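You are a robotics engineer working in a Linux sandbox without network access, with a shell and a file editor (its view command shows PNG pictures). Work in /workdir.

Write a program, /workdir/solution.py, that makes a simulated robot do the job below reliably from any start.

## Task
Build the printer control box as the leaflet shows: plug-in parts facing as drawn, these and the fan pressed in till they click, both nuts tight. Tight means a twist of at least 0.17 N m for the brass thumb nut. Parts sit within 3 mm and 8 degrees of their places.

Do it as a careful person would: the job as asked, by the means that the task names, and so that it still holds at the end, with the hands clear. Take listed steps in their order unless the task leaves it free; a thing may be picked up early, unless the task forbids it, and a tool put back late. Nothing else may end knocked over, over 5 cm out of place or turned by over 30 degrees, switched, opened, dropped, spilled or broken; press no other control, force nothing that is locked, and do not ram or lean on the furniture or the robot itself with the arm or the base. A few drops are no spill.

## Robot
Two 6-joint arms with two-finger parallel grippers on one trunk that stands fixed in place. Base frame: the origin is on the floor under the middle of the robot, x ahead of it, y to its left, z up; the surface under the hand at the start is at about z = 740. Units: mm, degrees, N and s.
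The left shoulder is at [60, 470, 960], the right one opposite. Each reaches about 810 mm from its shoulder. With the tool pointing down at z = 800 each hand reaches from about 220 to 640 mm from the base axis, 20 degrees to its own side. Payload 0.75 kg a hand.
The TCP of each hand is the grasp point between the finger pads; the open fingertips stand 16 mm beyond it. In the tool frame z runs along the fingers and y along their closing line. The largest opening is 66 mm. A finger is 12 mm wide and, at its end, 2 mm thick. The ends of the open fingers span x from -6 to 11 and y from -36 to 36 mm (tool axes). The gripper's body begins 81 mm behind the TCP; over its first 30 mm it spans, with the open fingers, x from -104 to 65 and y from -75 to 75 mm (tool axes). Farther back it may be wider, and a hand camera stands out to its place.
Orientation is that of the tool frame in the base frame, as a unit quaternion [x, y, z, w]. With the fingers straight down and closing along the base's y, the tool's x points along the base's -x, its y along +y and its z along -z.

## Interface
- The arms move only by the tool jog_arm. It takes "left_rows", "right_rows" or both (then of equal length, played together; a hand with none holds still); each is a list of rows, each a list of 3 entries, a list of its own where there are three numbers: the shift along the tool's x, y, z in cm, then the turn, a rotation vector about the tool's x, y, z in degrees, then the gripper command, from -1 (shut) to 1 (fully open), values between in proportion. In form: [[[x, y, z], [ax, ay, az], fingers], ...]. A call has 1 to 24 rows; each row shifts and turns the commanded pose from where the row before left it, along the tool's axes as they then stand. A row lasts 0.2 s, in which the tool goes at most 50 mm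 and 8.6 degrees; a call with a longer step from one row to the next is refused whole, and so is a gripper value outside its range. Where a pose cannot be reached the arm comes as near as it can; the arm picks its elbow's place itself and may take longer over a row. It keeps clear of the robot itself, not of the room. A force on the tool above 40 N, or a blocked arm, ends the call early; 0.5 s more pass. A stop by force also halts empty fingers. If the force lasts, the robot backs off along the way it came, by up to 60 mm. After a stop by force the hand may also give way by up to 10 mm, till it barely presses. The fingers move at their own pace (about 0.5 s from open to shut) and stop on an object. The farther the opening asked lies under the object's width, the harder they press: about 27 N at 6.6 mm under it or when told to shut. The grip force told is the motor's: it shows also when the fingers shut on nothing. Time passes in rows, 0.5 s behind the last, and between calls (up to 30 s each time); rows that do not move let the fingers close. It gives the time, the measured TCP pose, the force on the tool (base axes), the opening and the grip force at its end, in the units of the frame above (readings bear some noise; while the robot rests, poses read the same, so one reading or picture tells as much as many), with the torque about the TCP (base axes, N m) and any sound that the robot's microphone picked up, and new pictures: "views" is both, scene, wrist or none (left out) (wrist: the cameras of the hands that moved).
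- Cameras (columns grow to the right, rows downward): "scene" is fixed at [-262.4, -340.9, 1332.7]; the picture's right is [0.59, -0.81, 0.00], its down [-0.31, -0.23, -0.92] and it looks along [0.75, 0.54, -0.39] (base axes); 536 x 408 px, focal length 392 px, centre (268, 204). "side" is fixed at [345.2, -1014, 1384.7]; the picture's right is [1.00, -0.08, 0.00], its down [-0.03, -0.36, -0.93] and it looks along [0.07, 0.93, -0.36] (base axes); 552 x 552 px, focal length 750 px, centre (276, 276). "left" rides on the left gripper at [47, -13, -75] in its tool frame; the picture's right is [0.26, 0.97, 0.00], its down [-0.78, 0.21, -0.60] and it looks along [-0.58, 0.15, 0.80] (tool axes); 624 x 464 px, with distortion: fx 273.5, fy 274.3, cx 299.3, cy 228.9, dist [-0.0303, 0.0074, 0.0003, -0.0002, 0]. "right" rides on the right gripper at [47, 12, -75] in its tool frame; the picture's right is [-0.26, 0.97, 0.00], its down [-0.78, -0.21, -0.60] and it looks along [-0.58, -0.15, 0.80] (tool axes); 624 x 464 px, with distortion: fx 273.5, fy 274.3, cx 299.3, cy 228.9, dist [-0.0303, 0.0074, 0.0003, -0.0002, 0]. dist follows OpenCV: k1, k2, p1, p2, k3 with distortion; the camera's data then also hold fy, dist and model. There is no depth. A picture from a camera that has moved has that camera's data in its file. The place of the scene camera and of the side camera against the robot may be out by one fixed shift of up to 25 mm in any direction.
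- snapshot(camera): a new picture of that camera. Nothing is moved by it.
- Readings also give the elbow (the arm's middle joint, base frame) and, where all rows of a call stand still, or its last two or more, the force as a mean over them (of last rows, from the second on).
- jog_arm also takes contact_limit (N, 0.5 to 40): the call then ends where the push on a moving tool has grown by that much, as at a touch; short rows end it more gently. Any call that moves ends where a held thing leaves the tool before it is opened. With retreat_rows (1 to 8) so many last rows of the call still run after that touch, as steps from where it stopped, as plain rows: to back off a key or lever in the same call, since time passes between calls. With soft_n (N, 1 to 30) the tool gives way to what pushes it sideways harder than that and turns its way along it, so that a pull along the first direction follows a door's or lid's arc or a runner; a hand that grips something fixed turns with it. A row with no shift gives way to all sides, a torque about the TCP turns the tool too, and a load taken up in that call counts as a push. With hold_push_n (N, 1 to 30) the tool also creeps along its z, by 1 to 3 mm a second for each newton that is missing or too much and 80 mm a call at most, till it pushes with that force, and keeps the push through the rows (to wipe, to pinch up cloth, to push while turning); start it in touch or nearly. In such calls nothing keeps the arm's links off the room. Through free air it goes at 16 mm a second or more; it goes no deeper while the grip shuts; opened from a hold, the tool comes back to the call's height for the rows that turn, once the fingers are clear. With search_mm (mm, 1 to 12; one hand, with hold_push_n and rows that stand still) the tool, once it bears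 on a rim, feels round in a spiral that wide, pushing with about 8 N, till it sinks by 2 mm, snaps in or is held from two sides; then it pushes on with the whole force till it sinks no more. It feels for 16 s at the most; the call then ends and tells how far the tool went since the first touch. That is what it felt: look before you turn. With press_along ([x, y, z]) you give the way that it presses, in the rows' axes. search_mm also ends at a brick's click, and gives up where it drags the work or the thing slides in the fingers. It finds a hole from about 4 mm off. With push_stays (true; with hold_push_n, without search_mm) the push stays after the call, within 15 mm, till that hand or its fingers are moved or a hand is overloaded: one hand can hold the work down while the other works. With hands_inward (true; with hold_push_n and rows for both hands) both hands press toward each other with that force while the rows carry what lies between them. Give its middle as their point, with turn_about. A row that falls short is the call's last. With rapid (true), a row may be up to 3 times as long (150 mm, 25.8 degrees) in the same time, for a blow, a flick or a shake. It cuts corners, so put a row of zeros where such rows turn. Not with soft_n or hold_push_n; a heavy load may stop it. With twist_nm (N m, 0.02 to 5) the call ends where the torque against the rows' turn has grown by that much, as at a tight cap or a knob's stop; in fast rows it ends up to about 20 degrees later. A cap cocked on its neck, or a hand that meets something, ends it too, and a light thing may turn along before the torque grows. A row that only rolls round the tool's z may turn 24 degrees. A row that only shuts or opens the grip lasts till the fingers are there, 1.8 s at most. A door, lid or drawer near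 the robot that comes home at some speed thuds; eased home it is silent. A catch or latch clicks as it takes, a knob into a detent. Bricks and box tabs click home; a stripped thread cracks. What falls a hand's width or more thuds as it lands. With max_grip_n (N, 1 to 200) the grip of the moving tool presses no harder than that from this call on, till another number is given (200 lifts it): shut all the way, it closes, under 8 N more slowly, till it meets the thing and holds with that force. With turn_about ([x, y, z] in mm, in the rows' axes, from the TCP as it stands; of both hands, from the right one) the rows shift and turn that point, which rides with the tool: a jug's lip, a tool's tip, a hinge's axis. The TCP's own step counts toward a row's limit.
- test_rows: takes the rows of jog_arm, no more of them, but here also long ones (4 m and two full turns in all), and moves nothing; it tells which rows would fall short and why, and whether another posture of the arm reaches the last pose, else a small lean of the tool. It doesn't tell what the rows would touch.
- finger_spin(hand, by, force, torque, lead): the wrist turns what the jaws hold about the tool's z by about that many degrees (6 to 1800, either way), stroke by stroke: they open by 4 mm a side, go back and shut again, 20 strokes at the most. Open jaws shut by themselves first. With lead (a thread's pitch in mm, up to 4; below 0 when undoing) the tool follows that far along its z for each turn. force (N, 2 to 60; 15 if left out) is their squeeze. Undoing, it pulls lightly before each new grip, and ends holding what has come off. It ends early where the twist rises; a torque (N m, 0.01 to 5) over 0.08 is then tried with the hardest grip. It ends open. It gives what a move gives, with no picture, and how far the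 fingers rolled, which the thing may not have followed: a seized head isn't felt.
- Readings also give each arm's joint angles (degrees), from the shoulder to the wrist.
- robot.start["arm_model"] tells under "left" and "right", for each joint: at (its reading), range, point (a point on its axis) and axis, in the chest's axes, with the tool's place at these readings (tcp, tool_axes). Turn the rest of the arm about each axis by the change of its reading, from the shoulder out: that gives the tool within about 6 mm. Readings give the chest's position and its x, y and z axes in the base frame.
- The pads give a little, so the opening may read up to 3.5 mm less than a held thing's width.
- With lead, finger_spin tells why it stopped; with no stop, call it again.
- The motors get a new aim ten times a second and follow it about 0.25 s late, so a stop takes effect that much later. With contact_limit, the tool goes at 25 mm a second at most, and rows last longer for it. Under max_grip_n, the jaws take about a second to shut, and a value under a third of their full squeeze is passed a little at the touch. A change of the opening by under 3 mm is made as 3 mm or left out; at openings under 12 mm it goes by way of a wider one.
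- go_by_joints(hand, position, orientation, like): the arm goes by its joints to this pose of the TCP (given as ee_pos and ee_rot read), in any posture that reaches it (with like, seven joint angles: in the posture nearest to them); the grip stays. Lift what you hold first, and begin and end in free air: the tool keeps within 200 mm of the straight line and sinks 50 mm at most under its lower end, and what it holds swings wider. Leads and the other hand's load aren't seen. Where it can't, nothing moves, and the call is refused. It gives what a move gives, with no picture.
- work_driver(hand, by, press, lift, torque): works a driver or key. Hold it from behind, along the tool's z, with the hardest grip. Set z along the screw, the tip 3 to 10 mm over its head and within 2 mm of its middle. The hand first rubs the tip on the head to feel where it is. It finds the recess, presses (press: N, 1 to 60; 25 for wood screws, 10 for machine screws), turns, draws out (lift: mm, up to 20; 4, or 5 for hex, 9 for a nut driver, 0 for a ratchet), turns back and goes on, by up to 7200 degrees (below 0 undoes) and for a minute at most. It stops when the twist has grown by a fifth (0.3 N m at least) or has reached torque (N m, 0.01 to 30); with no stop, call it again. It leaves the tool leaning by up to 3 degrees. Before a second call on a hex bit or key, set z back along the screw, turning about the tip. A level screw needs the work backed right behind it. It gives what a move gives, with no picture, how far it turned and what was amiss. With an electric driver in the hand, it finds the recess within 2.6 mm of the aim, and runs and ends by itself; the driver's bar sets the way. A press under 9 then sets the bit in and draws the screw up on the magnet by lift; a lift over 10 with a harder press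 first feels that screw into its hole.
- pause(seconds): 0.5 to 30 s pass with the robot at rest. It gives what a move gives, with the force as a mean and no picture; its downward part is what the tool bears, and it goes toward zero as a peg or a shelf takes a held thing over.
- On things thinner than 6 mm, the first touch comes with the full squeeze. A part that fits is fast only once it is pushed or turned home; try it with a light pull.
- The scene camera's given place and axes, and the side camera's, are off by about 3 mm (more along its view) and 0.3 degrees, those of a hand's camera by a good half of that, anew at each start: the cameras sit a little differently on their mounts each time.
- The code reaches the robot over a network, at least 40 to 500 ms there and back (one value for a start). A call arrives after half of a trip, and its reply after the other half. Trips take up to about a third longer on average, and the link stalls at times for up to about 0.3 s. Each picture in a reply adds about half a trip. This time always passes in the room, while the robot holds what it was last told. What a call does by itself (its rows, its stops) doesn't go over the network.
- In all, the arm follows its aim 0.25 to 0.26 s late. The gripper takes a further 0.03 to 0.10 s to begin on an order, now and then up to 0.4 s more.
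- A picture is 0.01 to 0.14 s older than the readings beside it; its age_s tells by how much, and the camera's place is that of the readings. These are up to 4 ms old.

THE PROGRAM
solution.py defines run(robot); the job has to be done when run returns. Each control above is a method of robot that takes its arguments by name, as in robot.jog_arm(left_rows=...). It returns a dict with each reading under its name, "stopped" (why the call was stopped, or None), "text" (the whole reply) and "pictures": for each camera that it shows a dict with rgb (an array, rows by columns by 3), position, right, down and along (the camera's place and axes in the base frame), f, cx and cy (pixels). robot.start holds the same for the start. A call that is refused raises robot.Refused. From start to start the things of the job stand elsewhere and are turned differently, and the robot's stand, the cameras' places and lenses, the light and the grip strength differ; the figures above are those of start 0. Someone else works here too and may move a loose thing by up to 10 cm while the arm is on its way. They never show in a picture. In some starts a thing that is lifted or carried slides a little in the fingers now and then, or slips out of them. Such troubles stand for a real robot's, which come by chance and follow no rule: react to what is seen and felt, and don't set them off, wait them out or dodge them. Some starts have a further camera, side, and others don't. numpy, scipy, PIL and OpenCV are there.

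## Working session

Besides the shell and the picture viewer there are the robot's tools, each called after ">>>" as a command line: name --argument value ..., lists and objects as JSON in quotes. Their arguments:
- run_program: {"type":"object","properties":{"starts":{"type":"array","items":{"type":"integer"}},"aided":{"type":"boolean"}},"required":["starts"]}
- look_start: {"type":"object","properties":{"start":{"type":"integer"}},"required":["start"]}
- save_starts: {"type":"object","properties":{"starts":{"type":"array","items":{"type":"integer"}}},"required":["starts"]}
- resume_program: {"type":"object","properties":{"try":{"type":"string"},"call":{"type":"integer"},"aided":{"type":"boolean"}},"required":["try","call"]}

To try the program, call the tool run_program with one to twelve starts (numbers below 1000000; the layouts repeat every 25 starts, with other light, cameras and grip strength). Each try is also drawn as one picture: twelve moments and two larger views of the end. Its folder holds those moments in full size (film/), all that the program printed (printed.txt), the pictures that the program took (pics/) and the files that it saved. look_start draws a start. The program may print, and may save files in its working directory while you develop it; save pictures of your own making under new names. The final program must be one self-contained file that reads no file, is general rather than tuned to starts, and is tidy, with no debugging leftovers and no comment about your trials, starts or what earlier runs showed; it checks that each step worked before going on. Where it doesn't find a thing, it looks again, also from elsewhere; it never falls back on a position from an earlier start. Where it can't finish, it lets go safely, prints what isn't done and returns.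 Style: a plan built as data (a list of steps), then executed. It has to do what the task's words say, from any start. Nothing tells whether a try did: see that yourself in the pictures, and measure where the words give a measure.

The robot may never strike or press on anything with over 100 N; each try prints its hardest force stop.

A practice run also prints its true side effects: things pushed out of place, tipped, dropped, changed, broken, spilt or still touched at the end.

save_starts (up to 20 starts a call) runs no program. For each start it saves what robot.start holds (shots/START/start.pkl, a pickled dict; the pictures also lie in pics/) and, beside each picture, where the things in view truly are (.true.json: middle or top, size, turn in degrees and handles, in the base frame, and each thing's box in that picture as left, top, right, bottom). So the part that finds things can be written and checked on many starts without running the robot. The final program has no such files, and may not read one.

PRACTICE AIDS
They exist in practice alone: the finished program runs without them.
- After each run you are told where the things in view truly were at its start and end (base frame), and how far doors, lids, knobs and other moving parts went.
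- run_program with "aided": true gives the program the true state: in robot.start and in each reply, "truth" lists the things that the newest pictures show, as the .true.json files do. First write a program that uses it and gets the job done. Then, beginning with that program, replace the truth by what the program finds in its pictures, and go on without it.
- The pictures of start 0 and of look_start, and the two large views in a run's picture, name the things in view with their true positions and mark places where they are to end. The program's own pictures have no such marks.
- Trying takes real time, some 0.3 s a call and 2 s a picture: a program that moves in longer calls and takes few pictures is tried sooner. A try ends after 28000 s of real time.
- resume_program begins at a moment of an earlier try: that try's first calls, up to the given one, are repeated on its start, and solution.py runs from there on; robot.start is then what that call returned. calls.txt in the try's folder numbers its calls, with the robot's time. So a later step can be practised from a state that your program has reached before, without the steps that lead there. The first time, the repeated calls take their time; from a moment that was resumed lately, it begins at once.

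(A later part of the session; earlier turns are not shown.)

```bash
cd /workdir && cat src/h_finder.py
```

```text
# ---------------------------------------------------------------- finding the things

CELL = 4.0
GROUND = np.dstack(np.meshgrid(np.arange(160, 900, CELL), np.arange(-640, 700, CELL), indexing="ij"))
DRIFT = spread(1.5, 0.5)
LYING_FLAT = spread((1e3, 1e3, 0.3), (0.1, 0.1, 1e3))

# Big things: their main colour (None: any but the bench's), and the usual heights of that colour and of their origin.
BIG = {"case": ("black", 8, 0), "main board": ("circuit", 17, 17.6), "hood": ("grey", 35, 8),
       "module board": (None, 8, 0), "hood board": (None, 8, 0)}
# Small parts: how many there are and the colours they are spotted by.
SMALL = {"driver": (4, ("blue", "purple")), "blue fuse": (1, ("blue",)), "red fuse": (1, ("red",)),
         "fan": (1, ("black",)), "nut": (2, ("brass",)), "green plug": (1, ("green",)),
         "orange plug": (1, ("orange",)), "radio": (1, ("black",))}
LOOK_ALIKES = [("blue", "purple"), ("red", "orange", "brass"), ("green", "circuit"), ("black", "circuit", "purple", "blue")]
# The turns about its own z after which a part looks and fits the same.
SYMMETRY = {"red fuse": 180, "blue fuse": 180, "fan": 90, "nut": 30, "hood": 180}
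# The wire holes or shield that mark a front: places across it, its y, the mark's height and that of a plain strip.
MARKS = {"green plug": ((-7.6, -2.5, 2.5, 7.6), -6, 13.8, 18.6), "orange plug": ((-2.5, 2.5), -6, 13.8, 18.6),
         "radio": ((-4, 0, 4), -2, 15, 24)}
NUT_OVER = shift(z=18) @ turn(x=180)
SIDES_DOWN = [pose(), turn(x=180), turn(x=90), turn(y=90), turn(x=-90), turn(y=-90)]


def ground_map(views, layer, height):
    """One layer of each view laid on a level and averaged, steep views counting most; and where any view sees."""
    points = np.dstack([GROUND, np.full(GROUND.shape[:2], BENCH + height)])
    total = weights = 0
    for view in views:
        pixels = view.pixels(points)
        weight = view.shows(pixels) * unit(points - view.camera[:3, 3])[..., 2] ** 8
        total, weights = total + weight * sample(layer(view).astype(np.float32), pixels), weights + weight
    return total / (weights + 1e-6), weights > 0.003


def peaks(score, count, apart):
    """The cells with the highest scores, each this far from the others."""
    score, cells = score.copy(), []
    for _ in range(count):
        cells.append(np.unravel_index(score.argmax(), score.shape))
        score[norm(GROUND - GROUND[cells[-1]]) < apart] = -np.inf
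    return cells


def rectangles(kind, views, front, near, count):
    """The likeliest poses of a big thing: where its colour fills its outline and ends there."""
    colour, height, level = BIG[kind]
    chance, seen = ground_map(views, lambda view: view.chance(COLOUR[colour or "wood"]), height)
    seen &= GROUND[..., 0] > front
    excess = chance - 0.4 if colour else np.clip(np.percentile(chance[seen & near], (15, 75)).mean() - chance, -0.15, 0.15)
    evidence = (excess * seen).astype(np.float32)
    spots = CELL * (np.indices((91, 91)).transpose(1, 2, 0) - 45)
    yaws, scores = np.arange(-180, 0, 5), []
    for yaw in yaws:
        outside = (np.abs(spots @ turn(z=yaw)[:2, :2]) - SHAPES[kind].half[:2]).max(-1)
        scores.append(cv2.filter2D(evidence, -1, np.select([outside < 0, outside < 24], [1.0, -1.0])))
    best, turns = np.where(near, np.max(scores, axis=0), -1e9), yaws[np.argmax(scores, axis=0)]
    return [shift(*GROUND[cell], BENCH + level) @ turn(z=turns[cell]) for cell in peaks(best, count, 45)]


def fit_views(shape, T, covariance, views, reaches=(6, 4, 3, 2, 2)):
    """Fits a shape to several pictures in turn; the last one has the most say."""
    fits = []
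    for view in views:
        fits.append(view.fit(shape, T, covariance + DRIFT, reaches))
        T, covariance = fits[-1].T, fits[-1].covariance
    return Fit(T, covariance, *np.mean([(fit.edges, fit.colours, fit.area) for fit in fits], axis=0))


def calibrate(hands, sightings):
    """Finds each joint's hidden offset and the things' poses so that all sightings agree."""
    unknowns = hands + list(dict.fromkeys(thing for _, thing, _ in sightings))
    slots = {one: 6 * k + np.arange(6) for k, one in enumerate(unknowns)}
    for round_ in range(10):
        knowledge, pull = np.eye(6 * len(unknowns)) * 1e-4, np.zeros(6 * len(unknowns))
        terms = [(slots[hand], np.eye(6), -hand.offsets, spread((0.7, 0.7, 1), 2.2)) for hand in hands]
        for thing in unknowns[len(hands):]:
            miss = gap(thing.T, levelled(thing.T, BENCH + BIG[thing.kind][2]))
            if thing.kind == "case" or (len(sightings) > 5 and norm(miss[3:]) < 1.3 and abs(miss[2]) < 5.5):
                terms.append((slots[thing], np.eye(6), miss, LYING_FLAT))
        for shot, thing, fit in sightings:
            chain, q = shot.hand.chain, shot.reading + shot.hand.offsets
            seen = fit.moved(chain.forward(q))
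            miss, covariance = gap(seen.T, thing.T), 4 * seen.covariance + spread(0.7, 0.25)
            doubt = 1 + (round_ > 1) * miss @ np.linalg.solve(covariance, miss) / 12
            terms.append((np.r_[slots[shot.hand], slots[thing]], np.c_[chain.jacobian(q, fit.T[:3, 3]), -np.eye(6)],
                          miss, covariance * doubt))
        for slot, J, miss, covariance in terms:
            knowledge[np.ix_(slot, slot)] += J.T @ np.linalg.solve(covariance, J)
            pull[slot] += J.T @ np.linalg.solve(covariance, miss)
        step = np.linalg.solve(knowledge, pull)
        for hand in hands:
            hand.offsets = hand.offsets + step[slots[hand]]
        for thing in unknowns[len(hands):]:
            thing.T = nudge(thing.T, step[slots[thing]])


def levelled(T, height):
    return shift(T[0, 3], T[1, 3], height) @ turn(z=heading(T[:3, 0]))


def mark_evidence(kind, T, views):
    """Above zero where the pictures show a part's mark on the face that T makes its front, below where not."""
    across, y, mark, plain = MARKS[kind]
    evidence = 0.0
    for view in views:
        pixels = view.pixels(carry(T, [[(x, y, z) for x in across] for z in (mark, plain)]))
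        facing = -T[:3, 1] @ unit(view.camera[:3, 3] - carry(T, (0, y, mark)))
        if facing > 0.25 and view.shows(pixels).all():
            ratio = np.divide(*sample(view.image, pixels).max(2).mean(1) + 10)
            evidence += facing * np.clip(4 * (ratio - 1.3) if kind == "radio" else 5 * (0.75 - ratio), -1, 1)
    return evidence


def neck_evidence(T, views):
    """Above zero where the pictures show a nut's neck at the end where T has it, below where at the other."""
    evidence = 0.0
    for view in views:
        facing = -T[:3, 2] @ unit(view.camera[:3, 3] - T[:3, 3])
        near, far = (view.fit(SHAPES["nut"], one, spread(1.5, 3), (4, 3, 2, 2)).edges
                     for one in (T, T @ NUT_OVER)[::1 if facing > 0 else -1])
        evidence += facing * (near - (1 - 0.22 * abs(facing)) * far)
    return evidence


def likeliest_turn(shape, T, views):
    """T, unless the pictures plainly show the part turned by some quarters about its thinnest axis."""
    axis = np.eye(3)[shape.half.argmin()]
    turns = [T @ pose(shape.middle) @ turn(*by * axis) @ pose(-shape.middle) for by in range(0, 360, 90)]
    fits = [[view.fit(shape, one, spread(1.5, 3), (5, 3, 2, 2)) for view in views] for one in turns]
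    return turns[np.argmax([sum(fit.edges + fit.colours for fit in row) + 0.2 * (row is fits[0]) for row in fits])]


class Finder:
    """Looks over the bench with the hand cameras and enters what it finds."""

    def __init__(self, bench, hands):
        self.bench, self.hands = bench, hands
        self.shots = []

    def views(self):
        return (shot.hand.view(shot) for shot in self.shots)

    def call(self, hand):
        """Gets the other hand out of this one's way."""
        for other in self.hands:
            if other is not hand:
                other.park()
        return hand

    def nearest_hand(self, point):
        return self.call(min(self.hands, key=lambda hand: norm(point - hand.chain.shoulder)))

    def sweep(self, twist=0):
        """Pictures of the whole working area from high above."""
        shots = []
        for hand in self.hands:
            side = np.sign(hand.chain.shoulder[1])
            self.call(hand).jaws = FULL_OPENING
            for x, y, yaw in ((300, 400, -70), (440, 420, 15), (550, 400, -20), (540, 230, 20),
                              (440, 230, -25), (430, 70, -10), (310, 120, -90)):
                hand.move(shift(x, side * y, BENCH + 200) @ turn(z=side * (yaw + twist)) @ DOWN)
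                shots.append(hand.shoot())
        return shots

    def survey(self):
        for hand in self.hands:
            hand.step(shift(z=4) @ hand.tool)
        self.shots = self.sweep()
        for hand in self.hands:
            images = [shot.image for shot in self.shots if shot.hand is hand]
            hand.camera.balance(images)
            hand.camera.calibrate(images, FULL_OPENING)
        self.find_front()
        self.guess_big_things()
        self.bench.obstacles.append(obstacle(box("black", (0, 1000), 1400, (0, BENCH + 50))[1]))
        sightings = []
        for hand in self.hands[::-1]:
            near = min(self.bench.all("main board", "hood"), key=lambda thing: norm(thing.middle - hand.chain.shoulder))
            for thing, count in ((near, 6), (self.bench.one("case"), 3)):
                self.sight(self.call(hand), thing, count, sightings)
        self.bench.obstacles.pop()
        self.find_front()
        self.find_boards()
        self.find_obstacles()

    def find_front(self):
        wood, seen = ground_map(self.views(), lambda view: view.chance(COLOUR["wood"]), 0)
        step = np.convolve(((wood - 0.5) * seen).sum(1) / (seen.sum(1) + 20), np.repeat([1, -1], 6), "same")
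        self.bench.front = GROUND[np.argmax(step[:len(step) // 2]), 0, 0] - CELL / 2

    def guess_big_things(self):
        views = list(self.views())
        for kind in ("main board", "hood", "case"):
            guesses = rectangles(kind, views, self.bench.front + 20, True, 1)
            self.bench.things.append(Thing(kind, guesses[0]))
            log('guess', kind, brief(guesses[0]))  # dev
        self.find_obstacles()

    def find_obstacles(self):
        """Whatever else covers a good patch of the bench is taken to be tall."""
        bare, seen = ground_map(self.views(), lambda view: view.chance(COLOUR["wood"]) + view.chance(COLOUR["fibre"]), 0)
        foreign = seen & (bare < 0.65) & (GROUND[..., 0] > self.bench.front + 60) & ~self.surroundings(45)
        foreign &= np.abs(GROUND[..., 1] - self.bench.one("case").T[1, 3]) < 560
        count, labels = cv2.connectedComponents(cv2.morphologyEx(foreign.astype(np.uint8), cv2.MORPH_OPEN, np.ones((15, 15))))
        del self.bench.obstacles[1:]
        for label in range(1, count):
            corners = cv2.approxPolyDP(cv2.convexHull(GROUND[labels == label].astype(np.float32)), 4, True)[:, 0]
            self.bench.obstacles.append(obstacle([(x + rise / 2, y, BENCH + rise) for x, y in corners for rise in (0, 280)]))
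            log('obstacle', corners.min(0), corners.max(0))  # dev

    def surroundings(self, margin):
        """The cells of the bench that lie under the big things or this near to them."""
        covered = np.any([thing.covers(GROUND, margin) for thing in self.bench.all(*BIG)], axis=0)
        return covered & (GROUND[..., 0] > self.bench.front + 6)

    def locate(self, thing, view, within):
        """The best fit in one picture of a big thing that may lie this far from where it is entered."""
        near = norm(GROUND - thing.T[:2, 3]) < within
        guess, = rectangles(thing.kind, [view], self.bench.front, near, 1)
        fits = [view.fit(thing.shape, T @ shift(z=rise), spread(15, 5), (16, 12, 8, 5, 3, 2, 2))
                for T in (thing.T, guess, guess @ turn(z=180)) for rise in (0, 12)]
        return max(fits, key=lambda fit: fit.merit * fit.edges * (1 + 0.04 * fit.T[:3, 0] @ thing.T[:3, 0]))

    def sight(self, hand, thing, count, sightings):
        """Looks at a big thing in unlike postures, which shows where it is and how the joints are off."""
        postures, found = [], 0
        for _ in range(2 * count):
            poses, directions = hand.viewpoints(thing.middle, 230)
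            joints = hand.chain.solve(poses) / (15, 15, 20, 25, 25, 70)
            novelty = np.min([norm(joints - q) for q in postures], axis=0) if postures else 10 * directions[:, 2]
            probe = hand.view(self.shots[0]._replace(opening=FULL_OPENING))
            shares = np.array([probe.share(thing.shape, probe.camera @ inverse(camera) @ thing.T)
                               for camera in poses @ hand.camera.mount])
            shot = hand.shoot_from(poses, 30 * np.maximum(0.92 - shares, 0) + 10 * (directions[:, 2] < 0.72) - novelty)
            postures.append(hand.joints / (15, 15, 20, 25, 25, 70))
            self.shots.append(shot)
            fit = self.locate(thing, hand.view(shot), 130)
            log('sight', hand.name, thing.kind, fit.edges, fit.colours, gap(thing.T, fit.T))  # dev
            if fit.edges > 0.5 and fit.colours > 0.5:
                if norm(gap(thing.T, fit.T)) > 25 + 25 * (found < 2):
                    sightings[:] = [one for one in sightings if one[1] is not thing]
                    thing.T = fit.T
                sightings.append((shot, thing, fit.moved(inverse(hand.tool))))
                calibrate(self.hands, sightings)
                found += 1
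                if found == count:
                    return
        if not found:
            raise Trouble("the %s was not found" % thing.kind)

    def find_boards(self):
        """Finds the two flat boards that the parts were laid out on."""
        views = [view.past(self.bench.things) for view in self.views()]
        for kind, load in (("module board", "main board"), ("hood board", "hood")):
            fits = []
            for T in rectangles(kind, views, self.bench.front, norm(GROUND - self.bench.one(load).T[:2, 3]) < 220, 3):
                best = sorted(views, key=lambda view: view.share(SHAPES[kind], T) / norm(gap(view.camera, T)[:3]))[-5:]
                for _ in range(4):
                    fits.append(fit_views(SHAPES[kind], T, spread((8, 8, 0), (0, 0, 4)), best, (10, 6, 3, 2, 2)))
                    T = levelled(fits[-1].T, BENCH) @ turn(z=180)
            log(kind, np.array([100 * f.edges * f.colours for f in fits]))  # dev
            best = max(fits, key=lambda fit: fit.edges * fit.colours * (1 + 0.15 * fit.T[0, 1]))
            self.bench.things.append(Thing(kind, levelled(best.T, BENCH)))

    def vents(self):
        return [Thing("vents", self.bench.one("hood").T)]

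    def candidates(self, kind):
        """Places where the part's colour shows and no known thing accounts for it, the likeliest first."""
        def unaccounted(view):
            known = view.backdrop(self.bench.things + self.vents())[1]
            return view.chance(*keys) * ~widen(np.isin(known, keys), 4) * np.where(widen(np.isin(known, alike), 4), 0.4, 1)

        keys = [COLOUR[key] for key in SMALL[kind][1]]
        alike = [COLOUR[name] for name in next(names for names in LOOK_ALIKES if SMALL[kind][1][0] in names)]
        heights = np.maximum(self.bench.level(GROUND) - BENCH, 6) + 7
        chance, size = ground_map(self.views(), unaccounted, heights)[0], SHAPES[kind].half.max() / CELL
        score = cv2.GaussianBlur(chance, (0, 0), size / 2) - 1.5 * cv2.GaussianBlur(chance, (0, 0), 2 * size)
        points = np.c_[GROUND.reshape(-1, 2), np.full(score.size, BENCH + 5)]
        score *= (self.bench.room(points, self.bench.things, 0) > 20).reshape(score.shape)
        score *= 0.5 * self.surroundings(60) + 0.5 * self.surroundings(150)
        return [np.r_[GROUND[cell], BENCH + heights[cell]] for cell in peaks(score, 8, 22) if score[cell] > 0.05]

    def close_views(self, point):
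        """Two near pictures of a place from unlike directions; those at hand are used again."""
        views, sides = [], []
        for shot in self.shots[::-1]:
            camera = shot.hand.chain.forward(shot.reading + shot.hand.offsets) @ shot.hand.camera.mount
            side = camera[:3, 3] - point
            if len(views) < 2 and norm(side) < 185 and angle(side, UP) < 45 and all(angle(side, s) > 30 for s in sides):
                view = shot.hand.view(shot)
                if view.shows(view.pixels(point + box("black", 40, 40, 20)[1])).all():
                    views.append(view)
                    sides.append(side)
        while len(views) < 2:
            views.append(self.close_view(point, sides))
            sides.append(views[-1].camera[:3, 3] - point)
        return views

    def close_view(self, point, sides, distance=155):
        """A new picture of a place, slantwise and from another direction than these."""
        hand = self.nearest_hand(point)
        poses, directions = hand.viewpoints(point, distance)
        alike = sum(np.maximum(45 - angle(directions, side), 0) for side in sides)
        self.shots.append(hand.shoot_from(poses, hand.travel(poses) + np.abs(angle(directions, UP) - 30) / 4
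                                          + alike / 3 + 10 * self.blocked(point, directions)))
        return hand.view(self.shots[-1])

    def facing_view(self, point, normals):
        """A new picture of a place, from where the faces with these normals show best."""
        hand = self.nearest_hand(point)
        poses, directions = hand.viewpoints(point, 150)
        facing = np.clip(directions @ np.transpose(normals), 0.25, 0.65).sum(1)
        self.shots.append(hand.shoot_from(poses, hand.travel(poses) - 30 * facing + 10 * self.blocked(point, directions)))
        return hand.view(self.shots[-1])

    def blocked(self, point, directions):
        return np.any([self.bench.room(point + reach * directions) < 8 for reach in (28, 42)], axis=0)

    def recognise(self, kind, point, views):
        """The best fit of a small part near a point, whichever way it lies."""
        shape, keys = SHAPES[kind], [COLOUR[key] for key in SMALL[kind][1]]
        known = [thing for thing in self.bench.all(*SMALL) if norm(thing.middle - point) < 70]
        views = [view.past(known, 1).past(self.bench.all(*BIG) + self.vents(), 2, keys) for view in views]
        point = self.colour_middle(keys, point, views, shape.half.max() + 4)
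        anchor = np.concatenate([face for face, colour in zip(shape.faces, shape.colours) if colour in keys]).mean(0)
        sides = SIDES_DOWN[:{360: 6, 180: 4}.get(SYMMETRY.get(kind, 360), 3)]
        level, best = self.bench.level(point), []
        for tilt, favour in ((3, 1.15), (15, 1)):
            fits = []
            for side, yaw in itertools.product(sides, range(0, 360, 30)):
                T = turn(z=yaw) @ side @ pose(-anchor)
                height = level - carry(T, shape.corners)[:, 2].min() if tilt < 5 else point[2]
                T = pose(views[0].on_level(views[0].pixels(point), height)) @ T
                fits.append((views[0].fit(shape, T, spread((4, 4, 2), (tilt, tilt, 15)), (10, 6, 4)), side))
            fits.sort(key=lambda one: -one[0].merit)
            for fit, side in fits[:12]:
                fit = fit_views(shape, fit.T, spread(2, (tilt, tilt, 12)), views[::-1])
                fit = fit_views(shape, fit.T, spread(1, (tilt / 2, tilt / 2, 6)), views, (4, 3, 2, 2))
                best.append((fit.merit * favour * (1.1 if side[2, 2] == 1 else 1), fit))
        return max(best, key=lambda one: one[0])[1]

    @staticmethod
    def colour_middle(keys, point, views, radius):
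        """Where the lines of sight through the middles of the coloured patches near a point meet."""
        for _ in range(4):
            knowledge, pull = np.eye(3) * 0.02, point * 0.02
            for view in views:
                rows, columns = np.nonzero((view.chance(*keys) > 0.5) & ~view.hidden)
                rays = unit(view.lens.rays[rows, columns] @ view.camera[:3, :3].T)
                rays = rays[norm(np.cross(rays, point - view.camera[:3, 3])) < radius]
                if len(rays):
                    across = np.eye(3) - np.outer(*[unit(rays.mean(0))] * 2)
                    knowledge, pull = knowledge + across, pull + across @ view.camera[:3, 3]
            point = np.linalg.solve(knowledge, pull)
        return point

    def search(self, kind):
        """Enters the missing parts of this kind that the pictures at hand lead to; tells whether all are there."""
        count, keys = SMALL[kind]
        if kind == "radio" and not self.bench.all(kind):
            with contextlib.suppress(Trouble):
                self.look_in_nest(kind, self.bench.one("module board").T @ RADIO_NEST)
        for point in self.candidates(kind) if len(self.bench.all(kind)) < count else []:
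            if any(norm(thing.middle - point) < 13 for thing in self.bench.all(*SMALL)):
                continue
            try:
                views = self.close_views(point)
            except Trouble:
                continue
            rivals = [other for other in SMALL if other == kind or keys[0] == SMALL[other][1][0] == "blue"]
            fits = {other: self.recognise(other, point, views) for other in rivals}
            found, fit = max(fits.items(), key=lambda item: item[1].merit)
            log('search', kind, point, [(k, round(float(f.edges), 2), round(float(f.colours), 2), int(f.merit)) for k, f in fits.items()])  # dev
            bare = views[-1].past(self.bench.all("case", "main board", *SMALL))
            halo = bare.halo(SHAPES[found], fit.T, [COLOUR[key] for key in keys])
            overlap = -self.bench.room(carry(fit.T, SHAPES[found].points), floor=0).min()
            log('   halo', halo, overlap)  # dev
            clear = fit.edges - halo > (0.48 if found == "radio" else 0.42) and fit.colours > 0.55
            if clear and overlap < 6 and len(self.bench.all(found)) < SMALL[found][0]:
                over = found == "nut" and neck_evidence(fit.T, views) < 0
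                self.enter(Thing(found, fit.T @ NUT_OVER if over else likeliest_turn(SHAPES[found], fit.T, views)))
            if len(self.bench.all(kind)) == count:
                break
        return len(self.bench.all(kind)) == count

    def look_in_nest(self, kind, nest):
        """Enters a part if a picture from the front shows its outline in this nest."""
        view = self.facing_view(carry(nest, SHAPES[kind].middle), [-nest[:3, 1]]).past(self.bench.all(*SMALL), 1)
        fit = view.fit(SHAPES[kind], nest, spread(2.5, 3), (14, 9, 5, 3, 2, 2))
        log('nest', fit.edges, fit.colours, gap(nest, fit.T))  # dev
        if fit.edges > 0.45:
            self.enter(Thing(kind, fit.T))

    def enter(self, thing):
        """Enters a part at the height where it just touches what it lies on; a black patch with no shield is no radio."""
        self.bench.things.append(thing)
        mark = self.tell_front(thing) if thing.kind in MARKS else 0
        rise = self.bench.rise_to_rest(thing)
        thing.T = shift(z=rise * (-4 < rise < 7)) @ thing.T
        if thing.kind == "radio" and mark < -0.3:
            self.bench.things.remove(thing)

    def find_parts(self, *needed):
        """Enters the small parts that are missing, with new sweeps while any of these kinds is."""
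        for twist in (None, 12, -15):
            if twist or not self.shots:
                self.shots = self.sweep(twist or 0)
            if not [kind for kind in SMALL if not self.search(kind) and kind in needed]:
                break

    def find_again(self, thing):
        """Looks for a thing that is not where it was entered: first round that place, then everywhere."""
        point = np.r_[thing.middle[:2], self.bench.level(thing.middle) + 15]
        self.shots = []
        if thing.kind in BIG:
            return self.follow_big(thing)
        self.bench.things.remove(thing)
        self.close_view(point, [self.close_view(point, [], 230).camera[:3, 3] - point], 230)
        self.find_parts(thing.kind)

    def follow_big(self, thing):
        sides = []
        for distance in (260, 320, 260, 320):
            view = self.close_view(thing.middle, sides, distance)
            sides.append(view.camera[:3, 3] - thing.middle)
            fit = self.locate(thing, view, 160)
            if fit.edges > 0.5 and fit.colours > 0.5:
                moved, thing.T = norm(gap(thing.T, fit.T)), fit.T
                if moved < 10:
                    return
        raise Trouble("the %s was not found again" % thing.kind)

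    def tell_front(self, thing):
        """Turns the entry of a plug or the radio so that its front is where pictures show its mark; gives how well they do."""
        turns = [turn(z=yaw) for yaw in range(0, 360, 90 if thing.kind == "orange plug" else 180)]
        views = []
        for _ in range(4):
            evidence = np.array([mark_evidence(thing.kind, thing.T @ one, views) for one in turns])
            fronts = np.array([-(thing.T @ one)[:3, 1] for one in turns])
            unseen = (np.abs(evidence) < 0.3) & (fronts[:, 2] > -0.55)
            if np.diff(np.sort(evidence))[-1] > 0.35 and not (unseen.any() and evidence.max() < 0.35):
                break
            view = self.facing_view(thing.middle, fronts[unseen if unseen.any() else fronts[:, 2] > -0.55])
            seen = view.fit(thing.shape, thing.T, spread(2.5, 3))
            view.camera = thing.T @ inverse(seen.T) @ view.camera
            views.append(view)
        evidence = [mark_evidence(thing.kind, thing.T @ one, views) for one in turns]
        log('front', thing.kind, np.array(evidence) * 10, len(views))  # dev
        thing.T = thing.T @ turns[np.argmax(evidence)]
        return max(evidence)
```

```bash
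cd /workdir && cat exp/dev.py | head -150; cat exp/vt.py | head -80; ls runs | tail -30
```

```text
# ---- development wrapper
import pickle,time,traceback
np.set_printoptions(suppress=True,linewidth=200,precision=1)
LOG=None
def log(*a):
    s=' '.join(f'{v:.2f}' if isinstance(v,(float,np.floating)) else ' '.join(str(v).split()).replace('[ ','[') for v in a)
    print(f'#{Recorder.n}',s,file=LOG,flush=True)
def brief(T): return f'{T[:3,3]} r{rotvec(T)}'
class Recorder:
    n=0; truth=None
    def __init__(s,robot):
        s.robot=robot; s.start=robot.start; s.Refused=robot.Refused; s.f=open('calls.pkl','wb'); s.keep('start',{},robot.start)
    def keep(s,name,k,r):
        r=dict(r); r['pictures']={c:{a:b for a,b in p.items() if a!='rgb'} for c,p in (r.get('pictures') or {}).items()}
        if r.get('truth'): Recorder.truth=r['truth']
        if r.get('stopped'): log('!! STOPPED',r['stopped'])
        pickle.dump((name,k,r,{a.name:(np.array(a.command),np.array(a.offsets)) for a in ARMS}),s.f); s.f.flush()
        ex=[l for l in r['text'].split('\n') if not l.startswith(('left_','right_','time','chest')) and 'joints allow' not in l and 'stops so far' not in l and 'picture' not in l and l not in('','taken')]
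        if ex and name!='start': log('!!',ex)
    def __getattr__(s,name):
        def call(**k):
            if Recorder.n>CFG.get('cap',3000): raise KeyboardInterrupt('call cap')
            try: r=getattr(s.robot,name)(**k)
            except s.Refused as e: log('REFUSED',name,e); raise
            Recorder.n+=1; s.keep(name,k,r); return r
        return call
ARMS=[]
_init=Arm.__init__
def _i(s,*a): _init(s,*a); ARMS.append(s)
Arm.__init__=_i
_run=run
def run(robot):
    global LOG
    LOG=open('log.txt','w'); t=time.time(); rec=Recorder(robot); CFG.update(eval(open('/workdir/cfg.txt').read()))
    if robot.start['time']>0:
        src=CFG['from']; first=pickle.load(open(f'/workdir/runs/{src[0]}/start.pkl','rb')); rec.start={**first,**robot.pause(seconds=.5),'pictures':first['pictures']}; Recorder.n+=1; rec.keep('pause',{},rec.start)
    else: CFG['from']=None
    pickle.dump(rec.start,open('start.pkl','wb'))
    try: _run(rec)
    except BaseException: log(traceback.format_exc()[-900:]); print('CRASH')
    save('end',False)
    log('real',time.time()-t,'cpu',time.process_time())
STATE=[]
KINDN={'motor driver':'driver','radio module':'radio','red blade fuse':'red fuse','blue blade fuse':'blue fuse','green terminal plug':'green plug','orange terminal plug':'orange plug','brass thumb nut':'nut','case fan':'fan','main board':'main board','control case':'case','case hood':'hood','module board':'module board','hood board':'hood board'}
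def save(tag,shots=True):
    f=STATE[0]; T=f.bench.things
    d=dict(n=Recorder.n,things=[{k:v for k,v in vars(t).items() if k!='shape'} for t in T],obst=[o.shape.solids[0][1] for o in f.bench.obstacles],front=f.bench.front,
      hands=[dict(offsets=h.offsets,command=h.command,jaws=h.jaws,mount=h.camera.mount,gain=h.camera.gain,reading=h.reading,held=T.index(h.held) if h.held in T else None,grip=h.grip) for h in f.hands],
      shots=[(f.hands.index(s.hand),cv2.imencode('.png',s.image)[1],s.reading,s.opening) for s in f.shots] if shots else [],extra=STATE[1:])
    pickle.dump(d,open(f'state_{tag}.pkl','wb'))
def restore(f,path):
    d=pickle.load(open(path,'rb')); b=f.bench; b.front=d['front']; b.obstacles=[obstacle(c) for c in d['obst']]; b.things=[]
    for t in d['things']: b.things.append(Thing(t['kind'],t['T'])); vars(b.things[-1]).update(t)
    for h,e in zip(f.hands,d['hands']):
        h.offsets,h.command,h.jaws,h.camera.mount,h.camera.gain,h.grip=[e[k] for k in('offsets','command','jaws','mount','gain','grip')]; h.held=None if e['held'] is None else b.things[e['held']]
    f.shots=[Shot(f.hands[k],cv2.imdecode(im,1),q,o) for k,im,q,o in d['shots']]
    return d
def report(bench):
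    log('front',bench.front,[h.offsets for h in ARMS])
    for t in bench.things: log(t.kind,t.middle,'yaw',round(heading(t.T[:3,0])),'tilt',round(angle(t.T[:3,2],UP)),'up',t.T[2,:3])
CFG={}
def skip(b,number):
    src=CFG['from']; STEP[0]=number
    if not STATE:
        STATE.extend([b.finder,{}])
        if src:
            d=restore(b.finder,f'/workdir/runs/{src[0]}/state_{src[1]}.pkl'); b.bench.one('case').seat=pose()
            if d['extra']: vars(b).update(d['extra'][0])
        if CFG.get('exec'): exec(open('/workdir/'+CFG['exec']).read(),{**globals(),'b':b})
    if CFG.get('exec'): return True
    STATE[1]={k:v for k,v in vars(b).items() if k in('case_home',)}
    if src and number<src[2] or number in CFG.get('skip',()): return True
    if number<=CFG.get('last',99)+1: save(number,number<=1); log('== STEP',number,PLAN[number].words)
    return number>CFG.get('last',99)
LAST={}
_shoot=Hand.shoot
LASTHAND=[None]
def wrap(d): return (d+180)%360-180
def _s(h): LASTHAND[0]=h; LAST[h.name]=_shoot(h); return LAST[h.name]
Hand.shoot=_s
def dump(tag,hand,thing,fit):
    s=LAST[hand.name]; v=hand.chain.forward(s.reading+hand.offsets)
    with open('fits.pkl','ab') as f: pickle.dump(dict(n=Recorder.n,tag=tag,hand=hand.name,kind=thing.kind,T=fit.T,tool=v,mount=hand.camera.mount,gain=hand.camera.gain,opening=s.opening,edges=fit.edges,png=cv2.imencode('.jpg',s.image,[1,98,cv2.IMWRITE_JPEG_SAMPLING_FACTOR,cv2.IMWRITE_JPEG_SAMPLING_FACTOR_444])[1]),f)

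def true_gap(thing,seat,case):
    L=Recorder.truth or []; C=[t for t in L if t['name']==('main board' if seat[2,3]<14 and thing.kind in SMALL else 'control case')] or [t for t in L if t['name']=='case hood']; M=[t for t in L if KINDN.get(t['name'])==thing.kind]
    if not C or not M: return None
    T=shift(*C[0]['centre'][:2],740)@turn(z=C[0]['yaw'])@seat; m=carry(T,thing.shape.middle); t=min(M,key=lambda t:norm(t['centre']-m))
    return f"{t['centre']-m} yaw{wrap(t['yaw']-heading(T[:3,0])):.0f} tilt{t['tilt']} case{[int(v) for v in C[0]['centre'][:2]]}{C[0]['yaw']:.0f}"

_enter=Builder.enter
DROPS={}
def _e(b,hand,seat,went_in):
    if CFG.get('drops'):
        if not DROPS:
            rng=DROPS['rng']=np.random.default_rng(int(abs(sum(b.robot.start['left_ee_pos']))*10)); DROPS['at']=set(rng.choice(CFG['drops'][1],CFG['drops'][0],replace=False).tolist())
        if STEP[0] in DROPS['at']:
            DROPS['at'].remove(STEP[0]); off=DROPS['rng'].uniform(7,25)*turn(z=DROPS['rng'].uniform(0,360))[:2,0]
            hand.move(shift(*off,LEAD_IN.get(hand.held.kind,6)+22)@b.case.T@seat@inverse(hand.grip)); log('TROUBLE INJECTED',off); hand.set_jaws(hand.opening+12); hand.step(shift(z=12)@hand.tool); hand.set_jaws(0)
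    return _enter(b,hand,seat,went_in)
Builder.enter=_e
STEP=[0]
# offline tools
import pickle,glob,sys,time
np.set_printoptions(suppress=True,linewidth=200,precision=2)
def load(run,i):
    d=pickle.load(open(glob.glob(f'/workdir/runs/{run}*')[0]+f'/r{i:03d}.pkl','rb'))
    h=[k for k in d['pictures'] if k in('left','right')][0]; p=d['pictures'][h]
    d['h']=h; d['p']=p
    u,_,v=np.linalg.svd(np.array([p['right'],p['down'],p['along']]).T)
    d['C']=pose(p['position'],u@v); d['img']=LENS.straighten(p['rgb'])
    d['q']=np.array(d[h+'_joint angles'])[[0,1,3,4,5,6]]
    d['T']=pose(d[h+'_ee_pos'],Rotation.from_quat(d[h+'_ee_rot']).as_matrix())
    return d
LENS=Lens(pickle.load(open('/workdir/shots/0/start.pkl','rb'))['pictures']['left'])
def samp(img,uv,mode=cv2.INTER_LINEAR):
    uv=uv.astype(np.float32); return cv2.remap(img,uv[...,0],uv[...,1],mode,borderMode=cv2.BORDER_REPLICATE)
def vis_edges(shape,T,mask=None):
    near,faces=LENS.render(shape,T)
    P=carry(T,shape.points); uv=LENS.project(P)
    N=shape.normals@T[:3,:3].T; fr=np.sum(N*carry(T,shape.anchors),1)<0
    ok=fr[shape.sides].any(1)&(uv>3).all(1)&(uv<[620,460]).all(1)
    t=LENS.project(P+0.1*shape.tangents@T[:3,:3].T)-uv; n=unit(t[:,::-1]*[1,-1])
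    both=uv[:,None]+n[:,None]*np.array([-1.2,1.2])[:,None]
    nn=samp(near,both,cv2.INTER_NEAREST); ff=samp(faces,both,cv2.INTER_NEAREST)
    ok&=nn.min(1)<1/(P[:,2]-1.0)
    ok&=(ff[:,:,None]==shape.sides[:,None]).any((1,2))
    same=(ff>=0).all(1)&(shape.colours[ff[:,0]]==shape.colours[ff[:,1]])&(np.sum(shape.normals[ff[:,0]]*shape.normals[ff[:,1]],1)>.8)
    ok&=~same
    if mask is not None: ok&=samp(mask,uv[None],cv2.INTER_NEAREST)[0]==0
    return np.flatnonzero(ok),n[ok]
def seek(img,uv,n,reach):
    s=np.arange(-reach-1,reach+1.01,.5)
    pr=samp(img,uv[:,None]+n[:,None]*s[:,None])
    g=norm(pr[:,2:]-pr[:,:-2]); s=s[1:-1]
    pk=(g[:,1:-1]>=g[:,2:])&(g[:,1:-1]>g[:,:-2])
    sc=pk*np.minimum(g[:,1:-1],30)*np.exp(-.5*(s[1:-1]/reach)**2)
    k=sc.argmax(1)+1; r=np.arange(len(k)); a,b,c=g[r,k-1],g[r,k],g[r,k+1]
    off=s[k]+.25*(a-c)/np.minimum(a-2*b+c,-1e-3)
    w=np.clip((b-3)/10,0,1)*(sc.max(1)>0)
    return uv+n*(off*(w>0))[:,None],w
def jac(P,n,c):
    g=n*LENS.focal/P[:,2:]; g=np.c_[g,-np.sum(g*P[:,:2],1)/P[:,2]]
    return np.c_[g,np.radians(np.cross(P-c,g))]
def efit(shape,T,img,sched=(12,8,5,3,2,2),mask=None):
    img=cv2.GaussianBlur(img.astype(np.float32),(0,0),.6)
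    for reach in sched:
        I,n=vis_edges(shape,T,mask)
        if len(I)<10: return T,9,0
        tg,w=seek(img,LENS.project(carry(T,shape.points[I])),n,reach)
        for it in range(4):
            P=carry(T,shape.points[I]); r=np.sum((tg-LENS.project(P))*n,1); J=jac(P,n,T[:3,3])
            ww=w/(1+(r/(reach/(2+it)))**2)
            T=nudge(T,np.linalg.solve(J.T@(J*ww[:,None])+np.eye(6)*.05,J.T@(ww*r)))
    return T,np.median(np.abs(r[w>.3])),np.mean((np.abs(r)<.7)*w)
def draw(img,shape,T,s=2,mask=None,col=(255,255,0)):
    im=cv2.resize(img,None,fx=s,fy=s,interpolation=cv2.INTER_CUBIC)
    I,n=vis_edges(shape,T,mask)
    for u in LENS.project(carry(T,shape.points[I])): 
        x,y=np.round((u+.5)*s-.5).astype(int); im[y,x]=col
        if s>2: im[y-1:y+1,x-1:x+1]=col
    return im
def rectify(img,T,w,h,z,s):
    X,Y=np.meshgrid((np.arange(w*s)+.5)/s-w/2,h/2-(np.arange(h*s)+.5)/s)
    return samp(img,LENS.project(carry(T,np.dstack([X,Y,X*0+z]))),cv2.INTER_CUBIC)
def grid(im,w,h,s,step=10):
    for x in range(-int(w/2//step)*step,int(w/2)+1,step):
        u=int((x+w/2)*s); im[::4,min(u,im.shape[1]-1)]=(255,255,255); cv2.putText(im,str(x),(u-8,10),0,.35,(255,0,0))
    for y in range(-int(h/2//step)*step,int(h/2)+1,step):
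        v=int((h/2-y)*s); im[min(v,im.shape[0]-1),::4]=(255,255,255); cv2.putText(im,str(y),(0,v+4),0,.35,(255,0,0))
    return im
def show(ims,cols,name='a'):
    ims=list(ims)
    while len(ims)%cols: ims.append(ims[0]*0)
    cv2.imwrite(f'/workdir/v/{name}.png',np.vstack([np.hstack(ims[i:i+cols]) for i in range(0,len(ims),cols)])[:,:,::-1])
def truthT(d,name,dz=0):
    t=[t for t in d['truth'] if t['name']==name][0]
    return pose(t['centre'])@turn(z=t['yaw'])@shift(z=dz)
def fingermask(run,ids):
    m=np.max([load(run,i)['img'].max(2) for i in ids],0); v=np.median([load(run,i)['img'][:,:,0] for i in ids],0)
    return cv2.dilate((v<75).astype(np.uint8),np.ones((9,9),np.uint8))
def corner_map(shape):
025_start76
025_start77
025_start79
025_start80
025_start81
025_start82
025_start84
025_start85
025_start86
026_start84
026_start85
026_start86
027_start12
027_start13
027_start14
027_start15
027_start16
027_start17
027_start18
027_start19
027_start20
027_start21
028_start12
028_start13
028_start14
028_start15
028_start19
028_start20
028_start21
028_start44
```

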